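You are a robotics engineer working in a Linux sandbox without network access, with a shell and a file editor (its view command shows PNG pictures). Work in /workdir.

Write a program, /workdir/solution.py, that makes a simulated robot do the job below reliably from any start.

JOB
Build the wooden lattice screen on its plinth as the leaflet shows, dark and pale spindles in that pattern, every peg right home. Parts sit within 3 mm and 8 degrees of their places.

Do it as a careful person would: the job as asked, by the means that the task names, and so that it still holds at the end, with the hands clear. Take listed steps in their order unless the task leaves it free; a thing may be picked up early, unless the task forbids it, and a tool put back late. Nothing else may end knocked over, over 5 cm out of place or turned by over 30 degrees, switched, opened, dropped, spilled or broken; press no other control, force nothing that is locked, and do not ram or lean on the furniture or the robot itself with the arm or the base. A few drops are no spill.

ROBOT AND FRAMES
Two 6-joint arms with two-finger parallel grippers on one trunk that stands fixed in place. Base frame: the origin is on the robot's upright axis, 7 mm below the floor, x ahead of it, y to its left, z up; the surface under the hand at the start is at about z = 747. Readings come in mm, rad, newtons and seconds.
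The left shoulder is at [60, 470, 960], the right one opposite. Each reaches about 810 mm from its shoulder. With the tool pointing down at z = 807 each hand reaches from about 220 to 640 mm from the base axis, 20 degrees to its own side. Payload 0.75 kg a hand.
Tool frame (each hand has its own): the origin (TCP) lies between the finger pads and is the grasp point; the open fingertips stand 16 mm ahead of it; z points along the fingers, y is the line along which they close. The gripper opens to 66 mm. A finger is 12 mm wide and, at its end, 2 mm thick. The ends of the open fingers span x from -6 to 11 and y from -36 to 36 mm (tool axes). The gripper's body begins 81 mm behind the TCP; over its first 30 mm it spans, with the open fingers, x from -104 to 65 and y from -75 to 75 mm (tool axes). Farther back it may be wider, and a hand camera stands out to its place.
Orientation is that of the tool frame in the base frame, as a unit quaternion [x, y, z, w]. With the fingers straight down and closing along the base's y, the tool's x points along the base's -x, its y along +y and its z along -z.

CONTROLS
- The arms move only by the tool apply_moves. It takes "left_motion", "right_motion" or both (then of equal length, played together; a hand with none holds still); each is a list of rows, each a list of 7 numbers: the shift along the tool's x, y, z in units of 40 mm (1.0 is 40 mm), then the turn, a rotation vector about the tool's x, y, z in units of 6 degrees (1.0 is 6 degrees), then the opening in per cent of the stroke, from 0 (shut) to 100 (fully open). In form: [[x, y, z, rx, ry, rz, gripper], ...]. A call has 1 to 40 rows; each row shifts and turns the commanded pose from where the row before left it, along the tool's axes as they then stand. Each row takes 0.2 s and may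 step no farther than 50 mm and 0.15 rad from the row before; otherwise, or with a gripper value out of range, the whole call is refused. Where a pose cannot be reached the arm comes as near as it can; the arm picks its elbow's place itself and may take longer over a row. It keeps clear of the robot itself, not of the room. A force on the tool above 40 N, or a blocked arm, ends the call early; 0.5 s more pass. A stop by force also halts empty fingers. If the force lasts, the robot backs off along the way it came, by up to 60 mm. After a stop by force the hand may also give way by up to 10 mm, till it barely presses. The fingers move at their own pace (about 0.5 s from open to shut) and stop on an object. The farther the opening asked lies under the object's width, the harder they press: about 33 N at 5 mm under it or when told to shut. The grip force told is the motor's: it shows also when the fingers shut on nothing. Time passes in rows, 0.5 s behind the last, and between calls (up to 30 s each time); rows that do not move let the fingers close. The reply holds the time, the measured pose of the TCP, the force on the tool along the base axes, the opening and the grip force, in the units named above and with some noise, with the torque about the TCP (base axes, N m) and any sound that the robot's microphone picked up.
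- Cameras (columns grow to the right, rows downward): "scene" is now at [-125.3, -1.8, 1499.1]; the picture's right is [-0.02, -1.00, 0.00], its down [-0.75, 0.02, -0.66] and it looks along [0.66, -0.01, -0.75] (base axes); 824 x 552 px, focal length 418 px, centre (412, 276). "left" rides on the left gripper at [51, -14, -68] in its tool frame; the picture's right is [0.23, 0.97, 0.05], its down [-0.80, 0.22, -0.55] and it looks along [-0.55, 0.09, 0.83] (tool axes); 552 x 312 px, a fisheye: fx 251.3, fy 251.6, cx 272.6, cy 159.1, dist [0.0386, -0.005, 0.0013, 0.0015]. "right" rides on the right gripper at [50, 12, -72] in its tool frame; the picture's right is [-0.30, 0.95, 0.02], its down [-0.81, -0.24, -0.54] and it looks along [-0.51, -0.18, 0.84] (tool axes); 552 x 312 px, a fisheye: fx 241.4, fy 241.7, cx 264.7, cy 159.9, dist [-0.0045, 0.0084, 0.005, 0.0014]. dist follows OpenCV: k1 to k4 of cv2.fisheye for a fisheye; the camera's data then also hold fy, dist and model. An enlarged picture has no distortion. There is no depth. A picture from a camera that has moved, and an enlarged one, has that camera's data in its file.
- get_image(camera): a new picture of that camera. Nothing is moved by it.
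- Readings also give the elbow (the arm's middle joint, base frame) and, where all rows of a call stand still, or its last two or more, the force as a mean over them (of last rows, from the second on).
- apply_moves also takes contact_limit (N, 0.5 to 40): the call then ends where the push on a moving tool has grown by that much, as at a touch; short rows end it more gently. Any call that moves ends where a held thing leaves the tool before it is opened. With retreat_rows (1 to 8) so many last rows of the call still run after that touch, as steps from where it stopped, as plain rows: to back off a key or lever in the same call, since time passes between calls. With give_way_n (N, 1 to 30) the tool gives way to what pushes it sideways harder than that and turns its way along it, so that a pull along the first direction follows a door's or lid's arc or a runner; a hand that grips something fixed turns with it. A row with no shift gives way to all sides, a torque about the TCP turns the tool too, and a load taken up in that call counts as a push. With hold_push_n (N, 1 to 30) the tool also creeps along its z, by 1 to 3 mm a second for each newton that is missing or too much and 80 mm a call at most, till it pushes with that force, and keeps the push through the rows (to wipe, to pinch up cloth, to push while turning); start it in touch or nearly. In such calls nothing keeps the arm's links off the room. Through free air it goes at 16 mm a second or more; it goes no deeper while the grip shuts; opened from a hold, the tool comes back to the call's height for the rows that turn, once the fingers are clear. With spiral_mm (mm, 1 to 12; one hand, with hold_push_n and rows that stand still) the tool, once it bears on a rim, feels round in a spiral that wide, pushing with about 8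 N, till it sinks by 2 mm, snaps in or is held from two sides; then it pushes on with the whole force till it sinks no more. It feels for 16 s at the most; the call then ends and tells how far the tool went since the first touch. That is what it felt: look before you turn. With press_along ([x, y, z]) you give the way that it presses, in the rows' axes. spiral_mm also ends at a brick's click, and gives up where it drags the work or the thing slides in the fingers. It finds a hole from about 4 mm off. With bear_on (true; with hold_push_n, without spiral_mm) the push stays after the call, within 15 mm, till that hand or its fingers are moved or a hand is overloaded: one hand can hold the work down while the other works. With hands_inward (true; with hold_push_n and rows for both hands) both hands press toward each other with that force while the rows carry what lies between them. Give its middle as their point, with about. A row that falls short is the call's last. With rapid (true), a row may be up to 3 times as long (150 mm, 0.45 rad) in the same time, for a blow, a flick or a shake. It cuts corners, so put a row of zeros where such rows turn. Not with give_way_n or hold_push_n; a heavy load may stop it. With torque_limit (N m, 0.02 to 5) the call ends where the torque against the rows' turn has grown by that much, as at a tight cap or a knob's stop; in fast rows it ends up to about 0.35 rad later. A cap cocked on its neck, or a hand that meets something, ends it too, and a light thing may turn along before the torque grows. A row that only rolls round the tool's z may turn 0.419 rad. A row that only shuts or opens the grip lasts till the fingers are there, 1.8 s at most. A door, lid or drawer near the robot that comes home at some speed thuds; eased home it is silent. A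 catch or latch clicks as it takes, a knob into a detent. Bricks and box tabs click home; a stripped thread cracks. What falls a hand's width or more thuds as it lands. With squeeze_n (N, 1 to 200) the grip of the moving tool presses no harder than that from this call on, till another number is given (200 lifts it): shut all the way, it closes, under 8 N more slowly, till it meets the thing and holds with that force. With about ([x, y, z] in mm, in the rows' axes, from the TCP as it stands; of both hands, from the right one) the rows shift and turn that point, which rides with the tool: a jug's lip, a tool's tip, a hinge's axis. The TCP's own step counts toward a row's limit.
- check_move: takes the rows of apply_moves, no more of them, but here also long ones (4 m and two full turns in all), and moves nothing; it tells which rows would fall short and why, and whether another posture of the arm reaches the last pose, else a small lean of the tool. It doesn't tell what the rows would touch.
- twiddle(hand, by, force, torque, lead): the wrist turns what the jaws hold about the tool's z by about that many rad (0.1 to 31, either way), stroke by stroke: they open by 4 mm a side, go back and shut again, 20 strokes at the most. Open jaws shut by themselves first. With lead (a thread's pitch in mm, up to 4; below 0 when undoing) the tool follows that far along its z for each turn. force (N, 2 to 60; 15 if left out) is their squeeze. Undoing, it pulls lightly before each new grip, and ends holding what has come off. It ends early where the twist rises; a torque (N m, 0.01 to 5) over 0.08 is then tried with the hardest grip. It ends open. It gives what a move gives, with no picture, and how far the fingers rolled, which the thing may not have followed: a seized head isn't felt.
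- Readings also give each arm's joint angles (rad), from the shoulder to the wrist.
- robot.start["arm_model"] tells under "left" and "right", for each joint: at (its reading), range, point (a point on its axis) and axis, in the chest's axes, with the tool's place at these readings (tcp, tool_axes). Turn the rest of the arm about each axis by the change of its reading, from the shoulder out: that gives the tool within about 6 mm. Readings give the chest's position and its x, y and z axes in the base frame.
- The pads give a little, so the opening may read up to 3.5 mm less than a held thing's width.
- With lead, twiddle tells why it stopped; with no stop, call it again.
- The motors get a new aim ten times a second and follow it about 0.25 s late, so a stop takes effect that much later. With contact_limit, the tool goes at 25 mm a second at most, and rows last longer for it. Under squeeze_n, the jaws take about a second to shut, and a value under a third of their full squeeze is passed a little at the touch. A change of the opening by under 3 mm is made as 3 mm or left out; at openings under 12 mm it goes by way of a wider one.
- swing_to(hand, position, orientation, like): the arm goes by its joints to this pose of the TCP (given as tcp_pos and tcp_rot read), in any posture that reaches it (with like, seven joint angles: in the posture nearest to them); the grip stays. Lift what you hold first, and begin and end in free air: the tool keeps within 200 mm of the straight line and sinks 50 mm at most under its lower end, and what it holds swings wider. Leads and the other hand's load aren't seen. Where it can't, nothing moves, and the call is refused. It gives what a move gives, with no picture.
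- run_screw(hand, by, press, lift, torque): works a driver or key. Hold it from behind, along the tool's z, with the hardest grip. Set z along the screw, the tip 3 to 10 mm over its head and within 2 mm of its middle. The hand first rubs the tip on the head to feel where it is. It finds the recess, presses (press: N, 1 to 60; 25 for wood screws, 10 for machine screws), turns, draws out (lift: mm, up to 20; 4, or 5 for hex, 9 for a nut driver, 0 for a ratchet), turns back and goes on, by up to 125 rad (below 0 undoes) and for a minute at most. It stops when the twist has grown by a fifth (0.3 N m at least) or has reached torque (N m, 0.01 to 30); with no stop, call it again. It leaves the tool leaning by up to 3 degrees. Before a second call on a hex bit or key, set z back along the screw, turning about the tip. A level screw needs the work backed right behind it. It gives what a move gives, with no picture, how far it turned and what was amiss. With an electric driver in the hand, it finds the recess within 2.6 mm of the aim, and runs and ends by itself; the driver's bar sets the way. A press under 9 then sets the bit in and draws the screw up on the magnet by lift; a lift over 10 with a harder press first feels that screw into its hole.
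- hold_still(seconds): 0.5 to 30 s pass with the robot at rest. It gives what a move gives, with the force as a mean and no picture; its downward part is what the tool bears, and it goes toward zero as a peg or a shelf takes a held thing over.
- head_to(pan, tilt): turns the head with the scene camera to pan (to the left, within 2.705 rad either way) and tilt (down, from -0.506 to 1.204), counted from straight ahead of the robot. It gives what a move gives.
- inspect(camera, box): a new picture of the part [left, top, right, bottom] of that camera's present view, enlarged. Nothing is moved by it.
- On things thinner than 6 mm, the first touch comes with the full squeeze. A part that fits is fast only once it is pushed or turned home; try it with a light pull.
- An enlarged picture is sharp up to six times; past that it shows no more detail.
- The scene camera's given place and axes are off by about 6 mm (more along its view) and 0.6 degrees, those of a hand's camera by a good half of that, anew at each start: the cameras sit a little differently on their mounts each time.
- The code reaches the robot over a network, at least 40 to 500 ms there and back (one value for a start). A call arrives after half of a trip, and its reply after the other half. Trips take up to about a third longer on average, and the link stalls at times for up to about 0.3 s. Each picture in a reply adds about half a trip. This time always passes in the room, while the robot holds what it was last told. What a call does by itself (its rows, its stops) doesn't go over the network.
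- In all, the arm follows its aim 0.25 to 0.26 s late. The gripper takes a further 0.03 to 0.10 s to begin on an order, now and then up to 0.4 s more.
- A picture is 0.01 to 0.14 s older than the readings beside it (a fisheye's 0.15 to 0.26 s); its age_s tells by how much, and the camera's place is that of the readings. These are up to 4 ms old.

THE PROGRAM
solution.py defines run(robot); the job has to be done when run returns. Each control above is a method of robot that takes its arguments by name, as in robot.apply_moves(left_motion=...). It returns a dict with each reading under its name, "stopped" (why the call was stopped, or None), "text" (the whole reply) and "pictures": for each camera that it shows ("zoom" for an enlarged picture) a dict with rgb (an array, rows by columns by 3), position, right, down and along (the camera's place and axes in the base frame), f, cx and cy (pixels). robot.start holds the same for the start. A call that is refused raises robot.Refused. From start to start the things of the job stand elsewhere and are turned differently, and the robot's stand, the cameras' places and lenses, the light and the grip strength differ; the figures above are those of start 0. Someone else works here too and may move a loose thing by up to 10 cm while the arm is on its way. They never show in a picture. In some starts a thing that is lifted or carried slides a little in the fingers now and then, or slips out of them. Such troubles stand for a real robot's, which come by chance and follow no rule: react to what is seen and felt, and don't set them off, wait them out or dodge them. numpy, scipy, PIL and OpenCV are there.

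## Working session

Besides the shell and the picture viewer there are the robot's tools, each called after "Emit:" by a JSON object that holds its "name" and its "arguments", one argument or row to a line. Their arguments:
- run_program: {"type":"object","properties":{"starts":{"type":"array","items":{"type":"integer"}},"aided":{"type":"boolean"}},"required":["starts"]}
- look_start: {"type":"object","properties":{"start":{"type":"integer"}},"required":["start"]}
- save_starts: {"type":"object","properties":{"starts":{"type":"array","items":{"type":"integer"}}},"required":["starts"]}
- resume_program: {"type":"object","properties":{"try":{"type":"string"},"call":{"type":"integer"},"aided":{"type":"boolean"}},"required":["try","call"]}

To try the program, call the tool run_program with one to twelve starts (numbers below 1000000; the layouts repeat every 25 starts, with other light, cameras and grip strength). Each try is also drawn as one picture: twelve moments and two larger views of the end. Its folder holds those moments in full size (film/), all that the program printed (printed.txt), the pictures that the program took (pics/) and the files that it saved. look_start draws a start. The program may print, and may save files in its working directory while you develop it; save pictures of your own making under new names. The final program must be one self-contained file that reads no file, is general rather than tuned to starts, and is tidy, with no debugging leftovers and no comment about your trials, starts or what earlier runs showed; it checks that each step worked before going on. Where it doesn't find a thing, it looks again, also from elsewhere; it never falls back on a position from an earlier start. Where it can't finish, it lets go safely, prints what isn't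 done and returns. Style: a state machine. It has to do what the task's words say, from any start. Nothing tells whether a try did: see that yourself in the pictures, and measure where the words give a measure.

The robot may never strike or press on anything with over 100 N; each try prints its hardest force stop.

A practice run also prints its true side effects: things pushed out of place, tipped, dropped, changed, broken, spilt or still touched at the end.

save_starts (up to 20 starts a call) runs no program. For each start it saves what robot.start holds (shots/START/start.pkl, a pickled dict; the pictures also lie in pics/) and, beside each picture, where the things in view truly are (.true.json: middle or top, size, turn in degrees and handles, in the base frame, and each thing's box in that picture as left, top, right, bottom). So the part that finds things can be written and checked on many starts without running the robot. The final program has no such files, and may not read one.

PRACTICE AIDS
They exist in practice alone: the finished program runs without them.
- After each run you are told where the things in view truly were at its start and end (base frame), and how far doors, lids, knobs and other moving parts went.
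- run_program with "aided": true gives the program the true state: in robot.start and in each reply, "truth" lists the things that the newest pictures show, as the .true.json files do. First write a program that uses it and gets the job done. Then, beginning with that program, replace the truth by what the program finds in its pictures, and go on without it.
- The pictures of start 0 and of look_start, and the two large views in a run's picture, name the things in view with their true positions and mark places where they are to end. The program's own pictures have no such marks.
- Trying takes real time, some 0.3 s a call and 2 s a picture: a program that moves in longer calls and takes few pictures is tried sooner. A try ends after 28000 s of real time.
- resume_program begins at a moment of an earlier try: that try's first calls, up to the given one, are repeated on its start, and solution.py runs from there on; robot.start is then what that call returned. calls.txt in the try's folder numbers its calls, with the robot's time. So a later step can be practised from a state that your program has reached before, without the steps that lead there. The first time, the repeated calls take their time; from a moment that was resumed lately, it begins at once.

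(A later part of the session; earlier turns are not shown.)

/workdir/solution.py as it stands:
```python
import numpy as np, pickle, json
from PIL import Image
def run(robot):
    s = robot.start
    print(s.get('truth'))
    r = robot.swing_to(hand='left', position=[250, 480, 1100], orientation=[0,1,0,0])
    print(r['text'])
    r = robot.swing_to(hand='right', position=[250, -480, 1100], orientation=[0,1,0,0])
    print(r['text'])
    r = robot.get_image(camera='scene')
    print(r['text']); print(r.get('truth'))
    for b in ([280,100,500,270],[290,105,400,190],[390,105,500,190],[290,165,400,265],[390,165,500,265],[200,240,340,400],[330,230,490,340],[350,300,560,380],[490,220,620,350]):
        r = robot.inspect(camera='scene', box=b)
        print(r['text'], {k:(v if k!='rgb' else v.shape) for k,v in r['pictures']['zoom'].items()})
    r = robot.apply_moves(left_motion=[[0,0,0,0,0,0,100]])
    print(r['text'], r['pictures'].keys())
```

View /workdir/runs/003_start0/pics/003_scene.png

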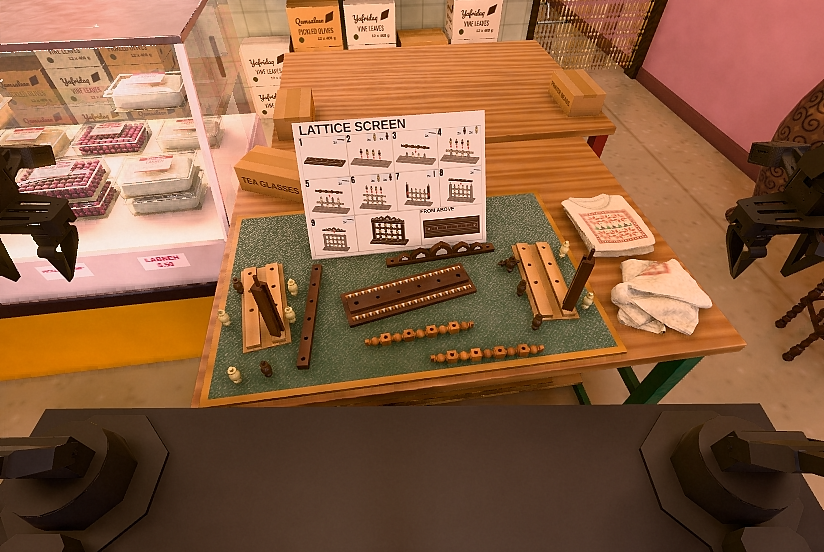

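View /workdir/runs/003_start0/pics/004_zoom.png

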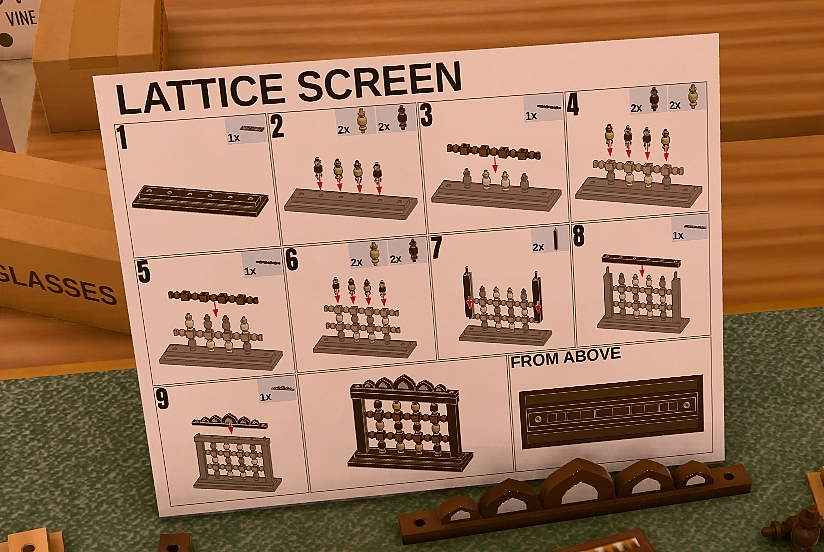

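View /workdir/runs/003_start0/pics/005_zoom.png

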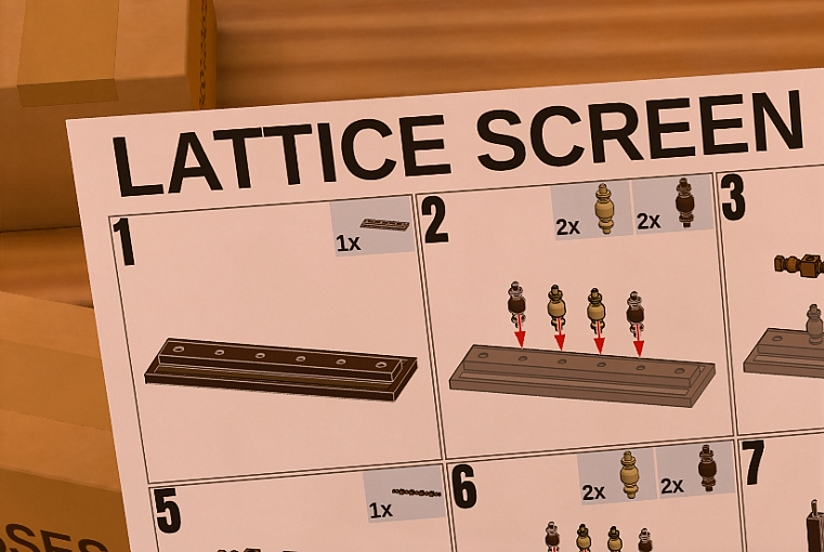

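View /workdir/runs/003_start0/pics/006_zoom.png

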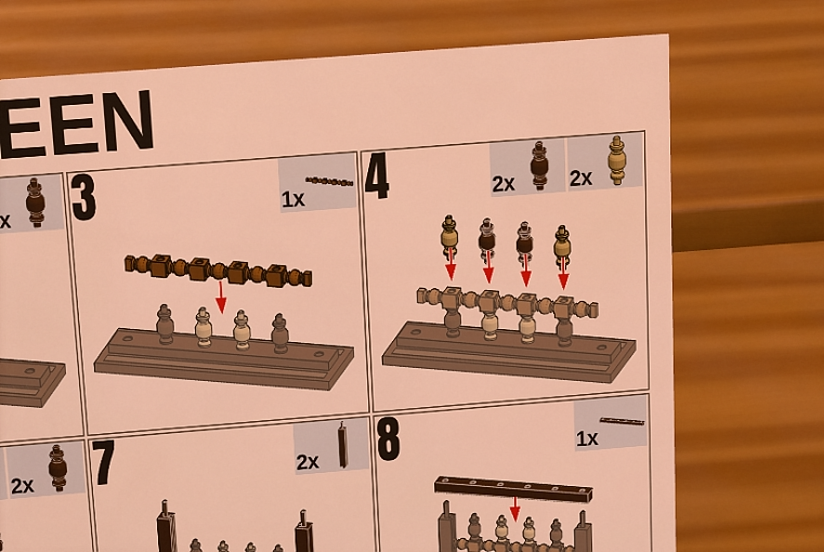

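View /workdir/runs/003_start0/pics/007_zoom.png

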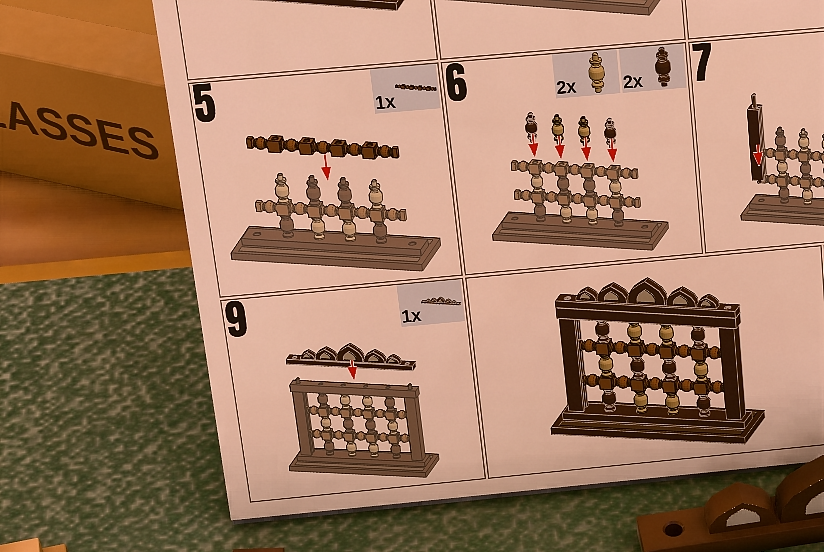

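View /workdir/runs/003_start0/pics/008_zoom.png

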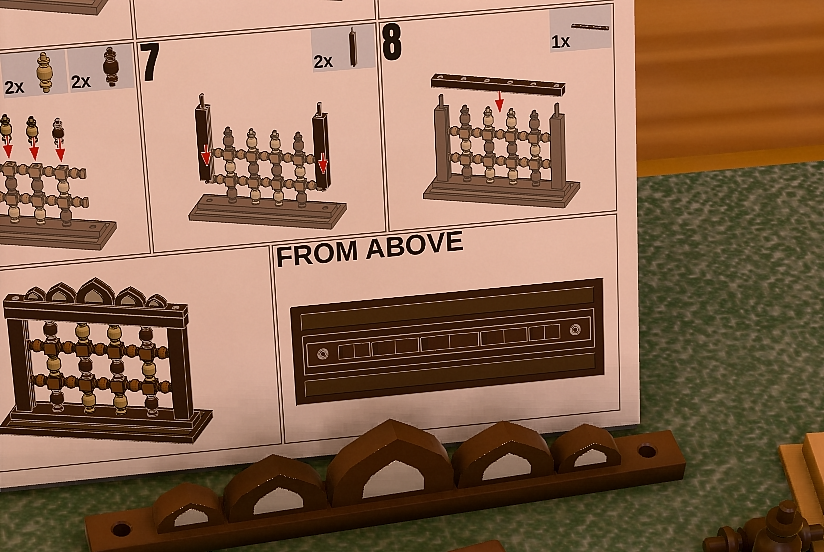

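View /workdir/runs/003_start0/pics/009_zoom.png

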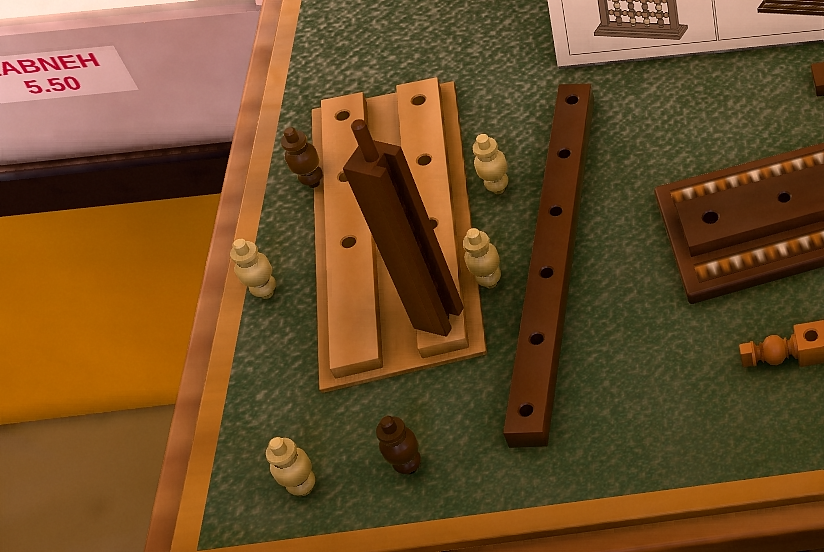

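View /workdir/runs/003_start0/pics/010_zoom.png

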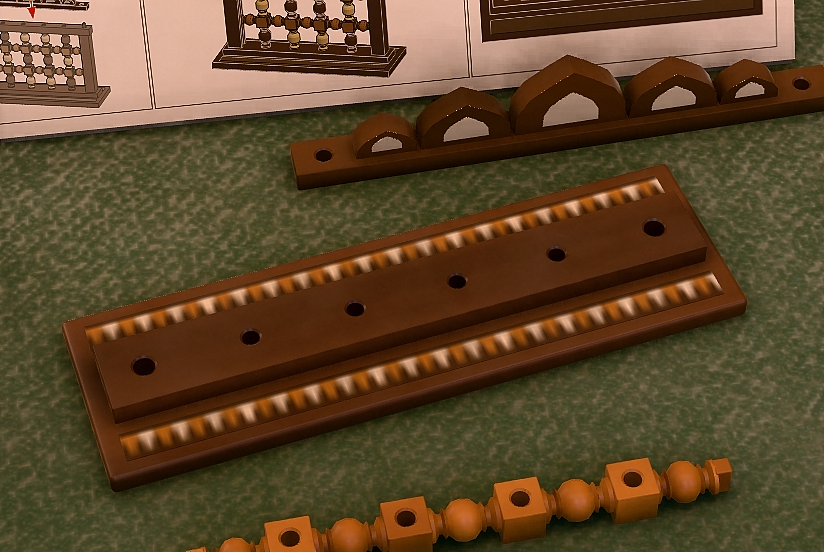

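View /workdir/runs/003_start0/pics/011_zoom.png

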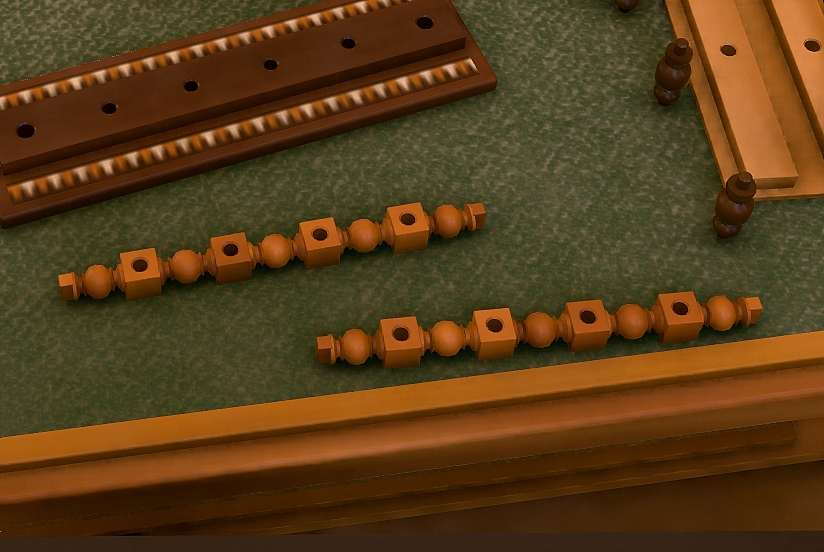

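View /workdir/runs/003_start0/pics/012_zoom.png

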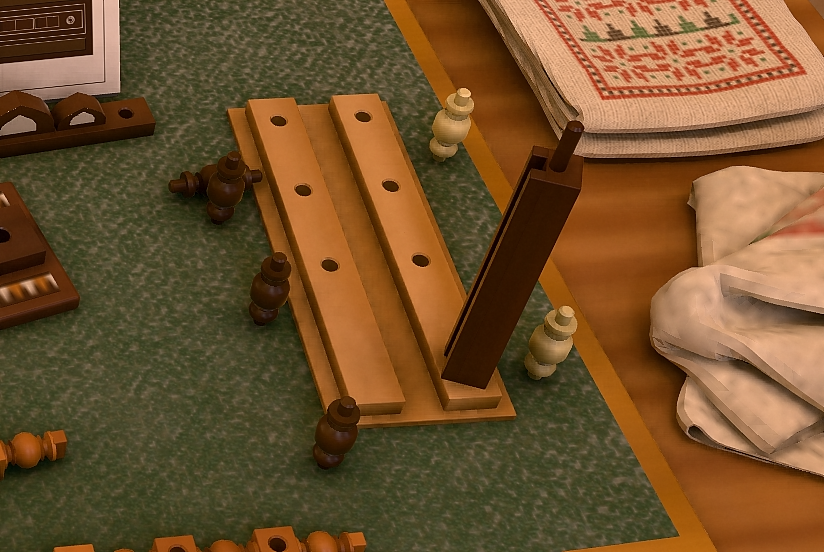

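View /workdir/runs/003_start0/film.png

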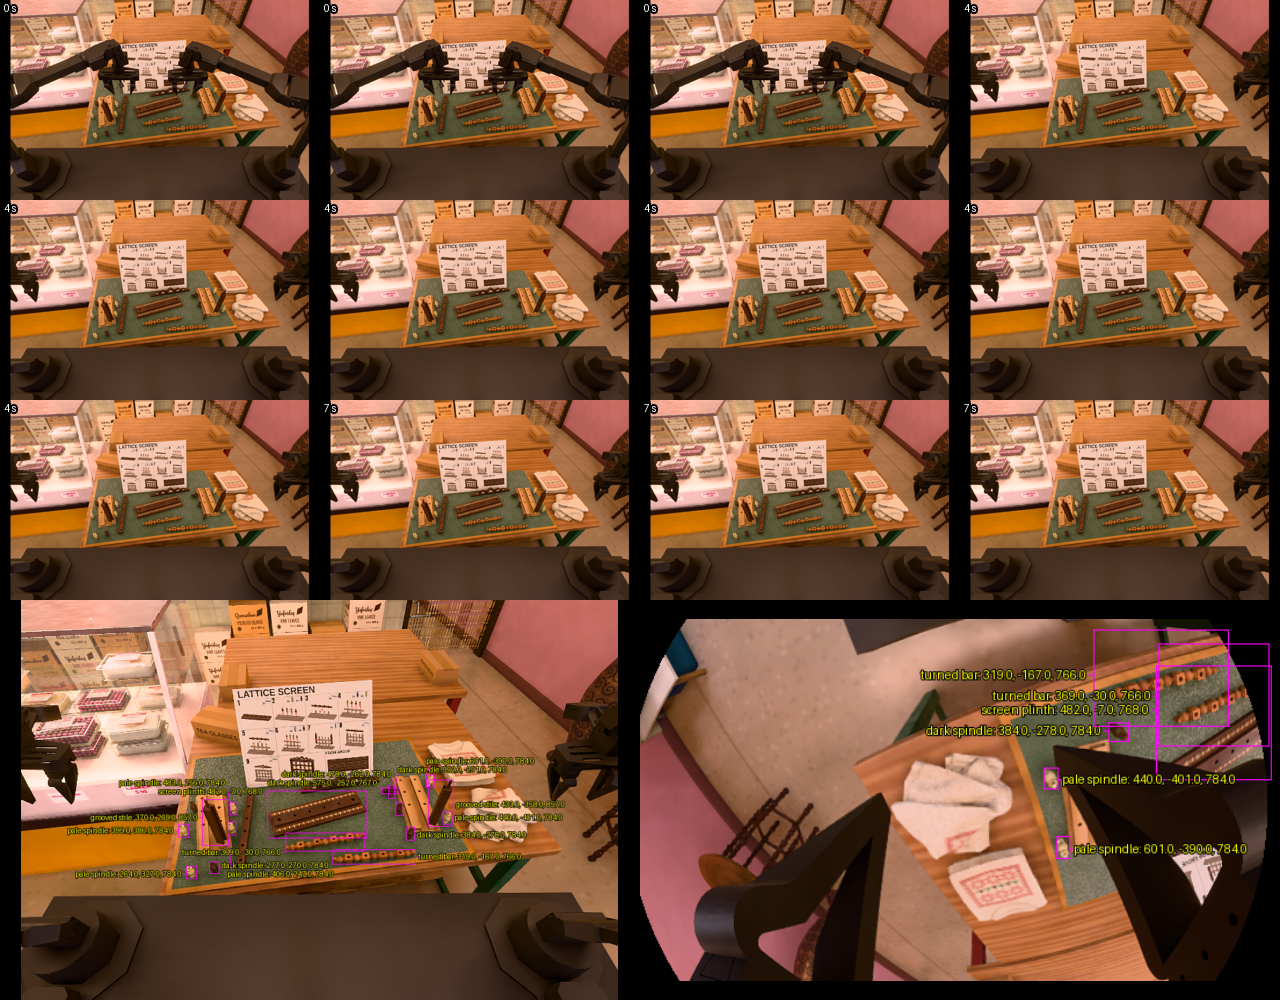

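```bash
cd /workdir; mkdir -p tools tmp; cat > tools/ls_starts.py <<'EOF'
import json,glob
for s in range(25):
    th={}
    for c in ('scene','left','right'):
        for t in json.load(open(f'shots/{s}/pics/000_{c}.true.json'))['things']:
            th[(t['name'],tuple(t['centre']))]=t
    print('---',s,len(th))
    out=[]
    for k in sorted(th):
        t=th[k]
        if 'spindle' in t['name']:
            out.append('%s%s(%d,%d)'%(t['name'][0],'' if t['tilt']==0 else '*%d'%t['tilt'],t['centre'][0],t['centre'][1]) + ('' if abs(t['centre'][2]-784)<13 or t['tilt'] else 'z%d'%t['centre'][2]))
            sz=t['size']
        else: print('  ',t['name'][:12],[int(v) for v in t['centre']],[int(v) for v in t['size']],t['yaw'],t['tilt'],end=';')
    print('\n  ',sz,' '.join(out))
EOF
python3 tools/ls_starts.py
```

```text
--- 0 16
   grooved stil [370, 269, 857] [23, 23, 189] -106.0 0;   grooved stil [433, -358, 857] [23, 23, 189] 70.0 0;   screen plint [482, -7, 768] [302, 94, 23] -71.0 0;   turned bar [319, -167, 766] [234, 19, 19] 95.0 0;   turned bar [369, -30, 766] [234, 19, 19] -79.0 0;
   [20.0, 20.0, 55.0] d(277,270) d(384,-278) d(478,-262) d(552,-251) d*90(575,-252) p(264,327) p(399,386) p(406,247) p(440,-401) p(483,256) p(601,-390)
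--- 1 16
   grooved stil [326, -353, 846] [24, 24, 197] -102.0 0;   grooved stil [646, 281, 846] [24, 24, 197] -100.0 0;   screen plint [514, -31, 754] [315, 98, 24] -110.0 0;   turned bar [333, -1, 752] [244, 20, 20] 77.0 0;   turned bar [375, -27, 752] [244, 20, 20] 71.0 0;
   [21.0, 21.0, 57.0] d(299,-302)z770 d(406,-433)z770 d*29(408,-271) d(440,232)z770 d*72(490,-295) p(293,-384)z770 p*61(342,-263) p*90(467,309) p(501,252) p(518,334)z770 p(674,213)z770
--- 2 16
   grooved stil [340, -452, 854] [24, 24, 200] 117.0 0;   grooved stil [404, 206, 854] [24, 24, 200] 71.0 0;   screen plint [476, -135, 760] [320, 100, 24] -92.0 0;   turned bar [300, -224, 758] [248, 20, 20] -98.0 0;   turned bar [348, -120, 758] [248, 20, 20] -78.0 0;
   [21.0, 21.0, 58.0] d(291,140) d*90(308,-343) d(368,-506) d(409,-433) d(423,-349) p(253,-431) p(383,273) p(437,-541) p(446,132) p(497,231) p(569,179)
--- 3 16
   grooved stil [377, -433, 849] [24, 24, 197] -90.0 0;   grooved stil [506, 193, 849] [24, 24, 197] 155.0 0;   screen plint [542, -109, 757] [314, 98, 24] -97.0 0;   turned bar [376, -59, 755] [243, 20, 20] 83.0 0;   turned bar [441, -57, 755] [243, 20, 20] 65.0 0;
   [21.0, 21.0, 57.0] d(325,-312) d(421,-335) d(441,258) d(495,-349) d(519,-403) p(285,-355) p(463,-504) p(510,293) p*71(543,137) p(563,327) p(629,144)
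--- 4 16
   grooved stil [584, -270, 839] [22, 22, 185] 83.0 0;   grooved stil [592, 378, 839] [22, 22, 185] 111.0 0;   screen plint [522, 20, 752] [296, 92, 22] 72.0 0;   turned bar [319, 31, 750] [229, 18, 18] 85.0 0;   turned bar [404, 5, 750] [229, 18, 18] 83.0 0;
   [19.0, 19.0, 54.0] d(305,317)z768 d(370,-255)z768 d(435,-219)z768 d(450,-304) d(525,-229)z768 p(350,354)z768 p(401,-386)z768 p(434,426)z768 p*69(481,274) p(527,317) p*90(568,-388)
--- 5 16
   grooved stil [420, -358, 862] [24, 24, 198] -16.0 0;   grooved stil [525, 384, 862] [24, 24, 198] -78.0 0;   screen plint [491, 23, 769] [316, 99, 24] -76.0 0;   turned bar [314, 5, 767] [245, 20, 20] 94.0 0;   turned bar [364, -14, 767] [245, 20, 20] 91.0 0;
   [21.0, 21.0, 57.0] d*90(287,277) d(427,-251) d*90(539,-230) d(556,-331) d*90(604,-187) p*90(341,405) p(380,327) p(401,413) p(438,-409) p*95(487,-290) p(520,285)
--- 6 16
   grooved stil [360, 297, 855] [23, 23, 191] 108.0 0;   grooved stil [480, -313, 855] [23, 23, 191] -74.0 0;   screen plint [512, 55, 765] [306, 96, 23] -89.0 0;   turned bar [318, -75, 763] [237, 19, 19] -67.0 0;   turned bar [372, 62, 763] [237, 19, 19] 106.0 0;
   [20.0, 20.0, 55.0] d(311,297) d(379,-291) d(524,-217) d*82(584,-184) d(594,-225) p*90(318,405) p*90(384,415) p(400,-344) p(471,389) p(487,340) p(587,-371)
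--- 7 16
   grooved stil [561, -307, 844] [23, 23, 195] 155.0 0;   grooved stil [634, 293, 844] [23, 23, 195] 26.0 0;   screen plint [485, -23, 752] [312, 98, 23] -110.0 0;   turned bar [328, -45, 750] [242, 20, 20] -89.0 0;   turned bar [382, 4, 750] [242, 20, 20] 84.0 0;
   [20.0, 20.0, 57.0] d*57(383,-252) d(421,-416)z768 d(434,270) d*44(469,-320) d(551,268) p(324,334)z768 p(368,-415)z768 p(425,-303) p(480,401)z768 p(492,269) p*90(536,-420)
--- 8 16
   grooved stil [396, 317, 852] [24, 24, 200] 77.0 0;   grooved stil [481, -301, 852] [24, 24, 200] 139.0 0;   screen plint [559, 45, 758] [319, 100, 24] -97.0 0;   turned bar [338, 36, 756] [247, 20, 20] -74.0 0;   turned bar [415, 8, 756] [247, 20, 20] -70.0 0;
   [21.0, 21.0, 58.0] d(432,-269) d(480,-215) d(523,-369) d(559,-285) d*90(617,434) p(372,341) p(382,-298) p(441,442) p(475,372) p(535,373) p(589,-343)
--- 9 16
   grooved stil [335, -421, 857] [23, 23, 195] -180.0 0;   grooved stil [387, 217, 857] [23, 23, 195] 75.0 0;   screen plint [515, -140, 765] [311, 97, 23] -101.0 0;   turned bar [265, -72, 763] [241, 19, 19] -99.0 0;   turned bar [371, -44, 763] [241, 19, 19] -128.0 0;
   [20.0, 20.0, 56.0] d(395,161) d(413,-535) d(456,-419) d(472,-370) d(526,-457) p(337,-518) p*90(338,179) p(448,285) p(459,152) p*90(487,293) p(550,-485)
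--- 10 16
   grooved stil [346, 345, 845] [23, 23, 191] 49.0 0;   grooved stil [523, -305, 845] [23, 23, 191] 84.0 0;   screen plint [532, 62, 755] [305, 95, 23] -83.0 0;   turned bar [326, 54, 753] [237, 19, 19] -90.0 0;   turned bar [407, 50, 753] [237, 19, 19] 98.0 0;
   [20.0, 20.0, 55.0] d(426,-254)z771 d*90(499,404) d(538,-264) d*90(538,447) d(613,-221) p(264,351)z771 p(421,400) p*90(449,459) p(475,327) p(496,-338)z771 p(662,-320)z771
--- 11 16
   grooved stil [531, -330, 849] [23, 23, 189] 15.0 0;   grooved stil [576, 361, 849] [23, 23, 189] 39.0 0;   screen plint [563, 17, 760] [302, 95, 23] -79.0 0;   turned bar [388, -74, 758] [234, 19, 19] 88.0 0;   turned bar [453, -41, 758] [234, 19, 19] 85.0 0;
   [20.0, 20.0, 55.0] d*64(411,238) d*50(543,-244) d(578,-245) d(590,-361) d(607,-321) p(395,364) p(424,418) p(448,305) p(494,-375) p(545,278) p(710,-369)
--- 12 16
   grooved stil [331, -510, 856] [23, 23, 189] 59.0 0;   grooved stil [646, 109, 856] [23, 23, 189] -109.0 0;   screen plint [473, -196, 768] [302, 94, 23] -108.0 0;   turned bar [246, -318, 766] [234, 19, 19] 81.0 0;   turned bar [381, -211, 766] [234, 19, 19] -106.0 0;
   [20.0, 20.0, 55.0] d*90(429,-477) d(451,123) d(460,-536) d(470,-486) d(505,-522) p(313,-560) p(374,183) p*90(476,-597) p(504,105) p(511,202) p*90(592,126)
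--- 13 16
   grooved stil [384, -377, 856] [24, 24, 200] -86.0 0;   grooved stil [403, 259, 856] [24, 24, 200] -119.0 0;   screen plint [496, -4, 762] [319, 100, 24] -82.0 0;   turned bar [334, -68, 760] [247, 20, 20] 90.0 0;   turned bar [393, -13, 760] [247, 20, 20] 91.0 0;
   [21.0, 21.0, 58.0] d(450,-431) d(454,-276) d(583,-363) d(595,334) d(601,281) p(456,359) p(464,-371) p(548,-341) p(550,304) p(585,-415) p(612,238)
--- 14 16
   grooved stil [335, -338, 855] [22, 22, 186] 7.0 0;   grooved stil [448, 258, 855] [22, 22, 186] -55.0 0;   screen plint [499, -32, 768] [297, 93, 22] -93.0 0;   turned bar [267, -110, 766] [230, 19, 19] -98.0 0;   turned bar [341, -66, 766] [230, 19, 19] -103.0 0;
   [19.0, 19.0, 54.0] d(308,-300) d(354,-417) d*90(408,-330) d*90(443,-296) d(451,212) p(277,-403) p*93(395,-284) p*90(464,359) p(481,345) p(573,220) p(587,268)
--- 15 16
   grooved stil [354, -359, 856] [23, 23, 190] -109.0 0;   grooved stil [565, 282, 856] [23, 23, 190] -98.0 0;   screen plint [458, -45, 766] [304, 95, 23] -105.0 0;   turned bar [303, -48, 764] [236, 19, 19] 79.0 0;   turned bar [360, -63, 764] [236, 19, 19] 73.0 0;
   [20.0, 20.0, 55.0] d(322,-323) d(357,289) d(418,-428) d(493,-429) d(505,-302) p*90(342,361) p(387,-292) p(403,393) p(426,251) p*74(495,199) p(550,-370)
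--- 16 16
   grooved stil [371, 289, 862] [24, 24, 198] 13.0 0;   grooved stil [585, -253, 862] [24, 24, 198] 147.0 0;   screen plint [540, 21, 769] [317, 99, 24] -79.0 0;   turned bar [299, 4, 767] [245, 20, 20] 104.0 0;   turned bar [363, 57, 767] [245, 20, 20] 90.0 0;
   [21.0, 21.0, 57.0] d(387,-268) d(445,-228) d(448,-292) d(506,-259) d*90(558,426) p(261,329) p(296,-303) p(387,418) p(444,350) p(476,-352) p*90(493,413)
--- 17 16
   grooved stil [421, 386, 846] [23, 23, 192] -146.0 0;   grooved stil [649, -253, 846] [23, 23, 192] 66.0 0;   screen plint [566, 109, 756] [307, 96, 23] -70.0 0;   turned bar [376, 54, 754] [238, 19, 19] -81.0 0;   turned bar [431, 72, 754] [238, 19, 19] 95.0 0;
   [20.0, 20.0, 56.0] d(473,-174) d(505,-245) d(526,-198) d*90(587,-164) d(616,425) p(376,-225) p(458,502) p*90(475,430) p(503,530)z762 p(557,-269) p(563,406)
--- 18 16
   grooved stil [298, 371, 855] [24, 24, 199] 112.0 0;   grooved stil [315, -231, 855] [24, 24, 199] -88.0 0;   screen plint [422, 95, 762] [317, 99, 24] -73.0 0;   turned bar [253, 83, 760] [246, 20, 20] -86.0 0;   turned bar [308, 102, 760] [246, 20, 20] -81.0 0;
   [21.0, 21.0, 57.0] d(272,-226) d(353,-322) d(391,-262) d(452,-215) d*90(457,488) p(232,445) p(287,-336) p(337,397) p(343,516) p*59(351,323) p(360,-204)
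--- 19 16
   grooved stil [288, -425, 852] [24, 24, 196] -110.0 0;   grooved stil [302, 198, 852] [24, 24, 196] 94.0 0;   screen plint [403, -109, 760] [313, 98, 24] -96.0 0;   turned bar [231, -70, 758] [243, 20, 20] 95.0 0;   turned bar [283, -102, 758] [243, 20, 20] 88.0 0;
   [21.0, 21.0, 57.0] d(236,208) d(297,-265) d(351,-355) d*90(414,-339) d(439,196) p(270,255) p(353,-417) p(368,125) p(369,-445) p(435,118) p(452,-414)
--- 20 16
   grooved stil [487, -455, 855] [23, 23, 192] 104.0 0;   grooved stil [637, 124, 855] [23, 23, 192] 33.0 0;   screen plint [487, -200, 765] [306, 96, 23] -95.0 0;   turned bar [293, -133, 763] [237, 19, 19] 76.0 0;   turned bar [354, -171, 763] [237, 19, 19] 69.0 0;
   [20.0, 20.0, 55.0] d(290,-443) d(338,-593) d(358,-491) d(413,-475) d*90(478,137) p(256,-493) p(399,203) p(431,-569) p*61(508,39) p(519,213) p*90(597,28)
--- 21 16
   grooved stil [393, 242, 854] [23, 23, 195] -29.0 0;   grooved stil [411, -375, 854] [23, 23, 195] -78.0 0;   screen plint [485, -10, 762] [312, 98, 23] -102.0 0;   turned bar [275, -268, 760] [242, 20, 20] -91.0 0;   turned bar [314, -11, 760] [242, 20, 20] -89.0 0;
   [20.0, 20.0, 57.0] d(341,285) d(487,-359) d(531,-320) d*90(556,-401) d(595,-309) p(402,406) p(427,-424) p(483,-416) p(511,329) p(525,278) p(559,245)
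--- 22 16
   grooved stil [363, -373, 853] [23, 23, 191] -87.0 0;   grooved stil [525, 302, 853] [23, 23, 191] -89.0 0;   screen plint [470, -12, 764] [305, 95, 23] 97.0 0;   turned bar [275, -33, 762] [236, 19, 19] 91.0 0;   turned bar [336, -54, 762] [236, 19, 19] 85.0 0;
   [20.0, 20.0, 55.0] d(294,242) d(336,-293) d*45(422,-273) d(439,-369) d*90(547,-322) p(250,306) p(342,356) p(381,-456) p(390,213) p(457,-407) p(475,213)
--- 23 16
   grooved stil [308, 306, 853] [24, 24, 198] -166.0 0;   grooved stil [451, -302, 853] [24, 24, 198] -85.0 0;   screen plint [458, 39, 760] [316, 99, 24] -63.0 0;   turned bar [327, 18, 758] [245, 20, 20] 110.0 0;   turned bar [373, 6, 758] [245, 20, 20] 105.0 0;
   [21.0, 21.0, 57.0] d(338,280) d(465,-213) d(544,-331) d(576,-190) d(589,-290) p(429,406) p(443,331) p(451,-380) p*90(474,-298) p(502,342) p(552,319)
--- 24 16
   grooved stil [456, -355, 859] [24, 24, 198] -101.0 0;   grooved stil [553, 378, 859] [24, 24, 198] -76.0 0;   screen plint [519, 10, 766] [316, 99, 24] -81.0 0;   turned bar [339, -4, 764] [245, 20, 20] 97.0 0;   turned bar [432, -4, 764] [245, 20, 20] 98.0 0;
   [21.0, 21.0, 57.0] d(293,251) d(434,-248) d*90(494,-348) d(565,-316) d*90(633,-233) p(263,338) p(308,330) p(397,252) p(404,-378) p(485,336) p(640,-375)
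```

```bash
cd /workdir; python3 -c "
from PIL import Image
for k in range(2):
    W=Image.new('RGB',(3*560,4*320))
    for i in range(12):
        s=1+k*12+i
        im=Image.open(f'shots/{s}/pics/000_scene.png').crop((132,110,692,430))
        W.paste(im,((i%3)*560,(i//3)*320))
    W.save(f'tmp/sheet{k}.png')
"
```

```text
(no output)
```

View /workdir/tmp/sheet0.png

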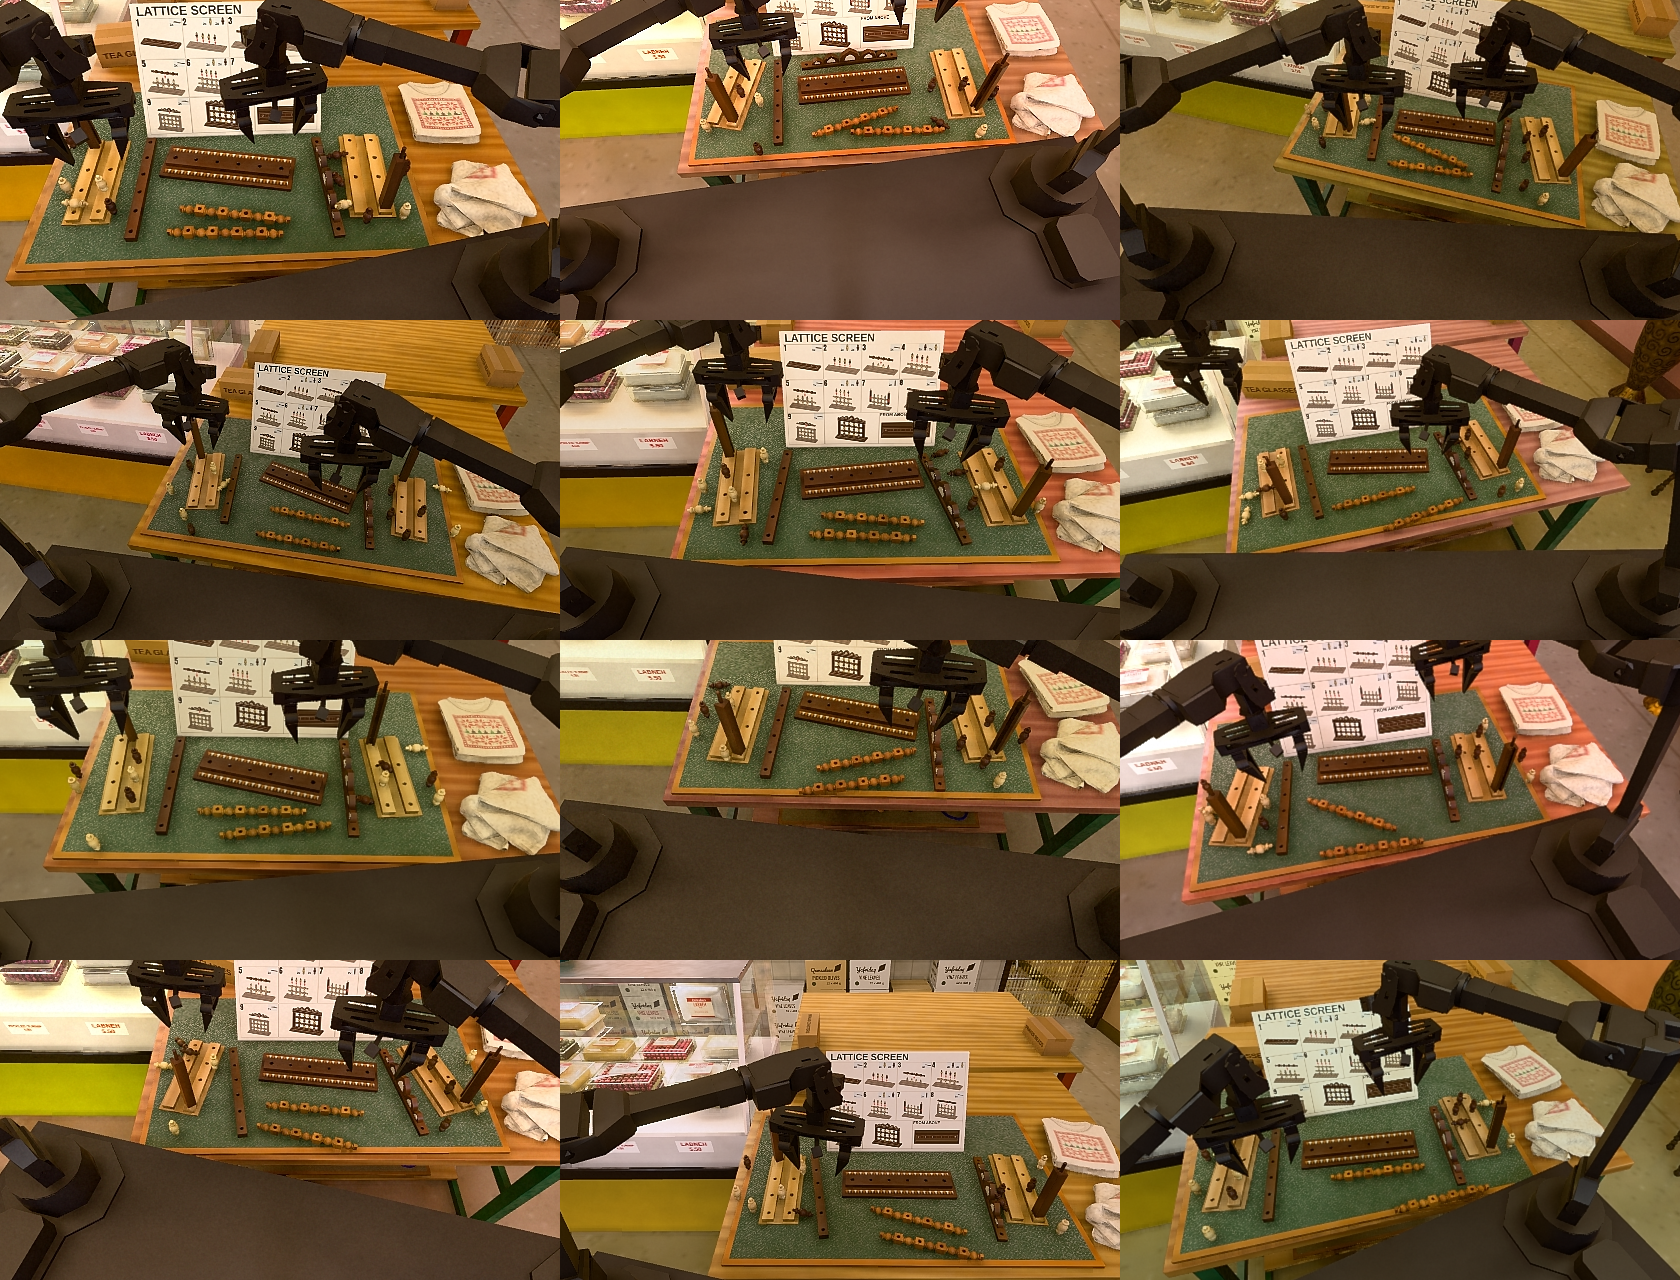

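```bash
cd /workdir; mkdir -p src exp
cat > exp/base.py <<'EOF'
import numpy as np, pickle, time, os
from scipy.spatial.transform import Rotation as Rot
def pose(r,h): return np.array(r[h+'_tcp_pos']), Rot.from_quat(r[h+'_tcp_rot']).as_matrix()
def tool_R(az, tilt, roll=0):
    """tool leaning by tilt toward azimuth az, camera side below"""
    az,tilt,roll=np.radians([az,tilt,roll])
    R0=np.diag([-1.,1,-1])
    return Rot.from_euler('z',az).as_matrix()@Rot.from_euler('y',-tilt).as_matrix()@R0@Rot.from_euler('z',roll).as_matrix()
def rows_between(p0,R0,p1,R1,grip,step=30,turn=0.12):
    rv=Rot.from_matrix(R0.T@R1).as_rotvec()
    n=int(max(1,np.ceil(np.linalg.norm(p1-p0)/step),np.ceil(np.linalg.norm(rv)/turn)))
    rows=[]
    for i in range(n):
        R=R0@Rot.from_rotvec(rv*i/n).as_matrix()
        rows.append([*map(float,R.T@(p1-p0)/n/40),*map(float,np.degrees(rv/n)/6),float(grip)])
    return rows
def quat(R): return [float(v) for v in Rot.from_matrix(R).as_quat()]
EOF
cat exp/base.py > solution.py; cat >> solution.py <<'EOF'
def run(robot):
    np.set_printoptions(precision=2,suppress=True,linewidth=200)
    print(os.getcwd(), os.cpu_count())
    log=[]
    def rec(tag,r):
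        log.append((tag,r)); return r
    t0=time.time()
    robot.swing_to(hand='left', position=[330, 60, 1080], orientation=quat(tool_R(0,0)))
    for az,pos in ((90,[330,-170,1150]),):
        r=robot.swing_to(hand='right', position=pos, orientation=quat(tool_R(az,58)))
        print(r['text'])
    for roll in (0,90,-90):
        r=robot.swing_to(hand='left', position=[330, 60, 1080], orientation=quat(tool_R(0,0,roll)))
        rec('grip',robot.get_image(camera='right'))
        rec('grip',robot.inspect(camera='right',box=[100,0,440,312]))
    print('t',time.time()-t0)
    r=robot.swing_to(hand='right', position=[250, -480, 1100], orientation=[0,1,0,0])
    p=np.array([450.,50,900]); R=tool_R(-45,30)
    r=robot.swing_to(hand='left', position=[400,50,1000], orientation=quat(R))
    t0=time.time();c0=r['clock']
    r=robot.apply_moves(left_motion=rows_between(np.array([400.,50,1000]),R,p,R,100))
    print(r['text'])
    def show(tag,r):
        q,Q=pose(r,'left'); print(tag,p,q-p,np.degrees(Rot.from_matrix(Q@R.T).as_rotvec()),r['left_ft_force'],r['clock'])
    show('arr',r)
    for k in range(3):
        r=robot.apply_moves(left_motion=[[0,0,0,0,0,0,100]]); show('zero',r)
    for ax in range(3):
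        for d in [1]*6+[-1]*12+[1]*6:
            p1=p.copy(); p1[ax]+=d
            r=robot.apply_moves(left_motion=rows_between(p,R,p1,R,100)); p=p1; show(ax,r)
    print('t',time.time()-t0,r['clock']-c0)
    pickle.dump(log,open('log.pkl','wb'))
EOF
```

```text
(no output)
```

Emit:
{"name": "run_program", "arguments": {
  "starts": [0],
  "aided": true
}}

```text
start 0: the program ran to its end; ended at 81 s after 89 calls; force stops 0; side effects: none; picture: runs/004_start0/film.png
truly, at the start (base frame, mm): screen plinth middle [482.0, -7.0, 768.0], turned -71.0 degrees; grooved stile middle [370.0, 269.0, 857.0], turned -106.0 degrees; grooved stile middle [433.0, -358.0, 857.0], turned 70.0 degrees; dark spindle middle [384.0, -278.0, 784.0], turned 18.0 degrees; pale spindle middle [264.0, 327.0, 784.0], turned -90.0 degrees; pale spindle middle [399.0, 386.0, 784.0], turned -135.0 degrees; dark spindle middle [575.0, -252.0, 767.0], turned 9.0 degrees; turned bar middle [319.0, -167.0, 766.0], turned 95.0 degrees; pale spindle middle [440.0, -401.0, 784.0], turned -112.0 degrees; dark spindle middle [277.0, 270.0, 784.0], turned 31.0 degrees; dark spindle middle [478.0, -262.0, 784.0], turned -96.0 degrees; pale spindle middle [483.0, 256.0, 784.0], turned 171.0 degrees; turned bar middle [369.0, -30.0, 766.0], turned -79.0 degrees; dark spindle middle [552.0, -251.0, 784.0], turned -52.0 degrees; pale spindle middle [406.0, 247.0, 784.0], turned -174.0 degrees; pale spindle middle [601.0, -390.0, 784.0], turned 99.0 degrees
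truly, at the end (base frame, mm): screen plinth middle [482.0, -7.0, 768.0], turned -71.0 degrees; grooved stile middle [370.0, 269.0, 857.0], turned -106.0 degrees; grooved stile middle [433.0, -358.0, 857.0], turned 70.0 degrees; dark spindle middle [384.0, -278.0, 784.0], turned 18.0 degrees; pale spindle middle [264.0, 327.0, 784.0], turned -90.0 degrees; pale spindle middle [399.0, 386.0, 784.0], turned -135.0 degrees; dark spindle middle [575.0, -252.0, 767.0], turned 9.0 degrees; turned bar middle [319.0, -167.0, 766.0], turned 95.0 degrees; pale spindle middle [440.0, -401.0, 784.0], turned -112.0 degrees; dark spindle middle [277.0, 270.0, 784.0], turned 31.0 degrees; dark spindle middle [478.0, -262.0, 784.0], turned -96.0 degrees; pale spindle middle [483.0, 256.0, 784.0], turned 171.0 degrees; turned bar middle [369.0, -30.0, 766.0], turned -79.0 degrees; dark spindle middle [552.0, -251.0, 784.0], turned -52.0 degrees; pale spindle middle [406.0, 247.0, 784.0], turned -174.0 degrees; pale spindle middle [601.0, -390.0, 784.0], turned 99.0 degrees
3  4.3 -9.8] [ 0.87  0.82 -0.02] [-7.8, 9.7, 0.5] 55.4
1 [450.  45. 900.] [-2.3  3.1 -9.4] [ 0.87  0.82 -0.02] [-8.4, 8.5, 0.0] 56.3
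1 [450.  46. 900.] [-2.3  2.1 -9.4] [ 0.87  0.82 -0.02] [-4.6, 5.4, 0.6] 57.1
1 [450.  47. 900.] [-2.3  1.1 -9.4] [ 0.87  0.82 -0.02] [-1.8, 1.9, 2.0] 58.0
1 [450.  48. 900.] [-2.2  0.1 -9.4] [ 0.87  0.82 -0.02] [1.6, -2.6, 2.7] 58.8
1 [450.  49. 900.] [ -2.5   0.6 -11.1] [ 1.08  0.97 -0.12] [2.5, -3.4, 0.2] 59.7
1 [450.  50. 900.] [ -2.5   1.2 -12.7] [ 1.23  1.03 -0.1 ] [4.0, -6.6, 2.0] 60.5
2 [450.  50. 901.] [ -2.5   1.2 -13.7] [ 1.23  1.03 -0.1 ] [2.3, -3.0, -1.8] 61.4
2 [450.  50. 902.] [ -2.5   1.2 -14.7] [ 1.23  1.03 -0.1 ] [2.0, -2.2, -1.9] 62.2
2 [450.  50. 903.] [ -2.8   1.5 -15.9] [ 1.32  1.26 -0.08] [0.8, -2.2, -3.5] 63.1
2 [450.  50. 904.] [ -2.9   1.6 -17. ] [ 1.32  1.26 -0.08] [3.2, -3.1, -2.9] 64.1
2 [450.  50. 905.] [ -3.    1.8 -18.2] [ 1.42  1.22 -0.06] [3.0, -4.7, -3.5] 65.0
2 [450.  50. 906.] [ -3.4   2.2 -19.5] [ 1.51  1.42 -0.08] [5.4, -4.7, -4.5] 65.8
2 [450.  50. 905.] [ -3.5   2.3 -18.8] [ 1.66  1.51 -0.02] [2.4, -3.4, -3.3] 66.7
2 [450.  50. 904.] [ -3.4   2.3 -17.8] [ 1.66  1.51 -0.02] [4.0, -4.6, -1.5] 67.5
2 [450.  50. 903.] [ -3.3   2.1 -16.7] [ 1.51  1.42 -0.08] [4.9, -5.5, -1.0] 68.4
2 [450.  50. 902.] [ -3.1   1.9 -15.6] [ 1.47  1.32 -0.07] [3.1, -4.1, 0.5] 69.2
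2 [450.  50. 901.] [ -3.1   1.9 -14.4] [ 1.42  1.22 -0.06] [1.5, -3.2, -0.1] 70.0
2 [450.  50. 900.] [ -2.8   1.6 -13.7] [ 1.28  1.16 -0.07] [4.5, -6.9, 1.4] 70.9
2 [450.  50. 899.] [ -2.8   1.6 -12.7] [ 1.28  1.16 -0.07] [3.8, -6.5, 0.7] 71.7
2 [450.  50. 898.] [ -2.5   1.2 -11.2] [ 1.23  1.03 -0.1 ] [4.7, -5.5, 2.5] 72.6
2 [450.  50. 897.] [-2.1  0.7 -9.9] [ 0.98  1.01 -0.15] [2.5, -3.3, 1.6] 73.4
2 [450.  50. 896.] [-2.1  0.7 -8.9] [ 0.98  1.01 -0.15] [3.2, -3.9, 2.6] 74.3
2 [450.  50. 895.] [-2.4  1.2 -9.3] [ 0.94  0.91 -0.13] [3.1, -4.5, 2.0] 75.1
2 [450.  50. 894.] [-2.2  1.  -8.2] [ 0.87  0.82 -0.02] [0.1, -0.4, 2.9] 76.1
2 [450.  50. 895.] [-2.2  1.  -9.1] [ 0.87  0.82 -0.02] [-1.8, 1.8, 0.9] 76.9
2 [450.  50. 896.] [ -2.1   1.1 -10.1] [ 0.87  0.82 -0.02] [-0.1, -1.4, 1.7] 77.8
2 [450.  50. 897.] [ -2.    1.2 -11.1] [ 0.87  0.82 -0.02] [-0.3, -0.2, -1.1] 78.6
2 [450.  50. 898.] [ -2.7   1.7 -12.8] [ 1.02  1.11 -0.16] [-1.4, 1.9, -0.7] 79.5
2 [450.  50. 899.] [ -2.7   1.7 -13.8] [ 1.02  1.11 -0.16] [-0.8, 1.2, -1.4] 80.3
2 [450.  50. 900.] [ -3.1   2.1 -15.1] [ 1.28  1.16 -0.07] [0.3, -1.3, -2.5] 81.2
t 56.169941902160645 65.4
```

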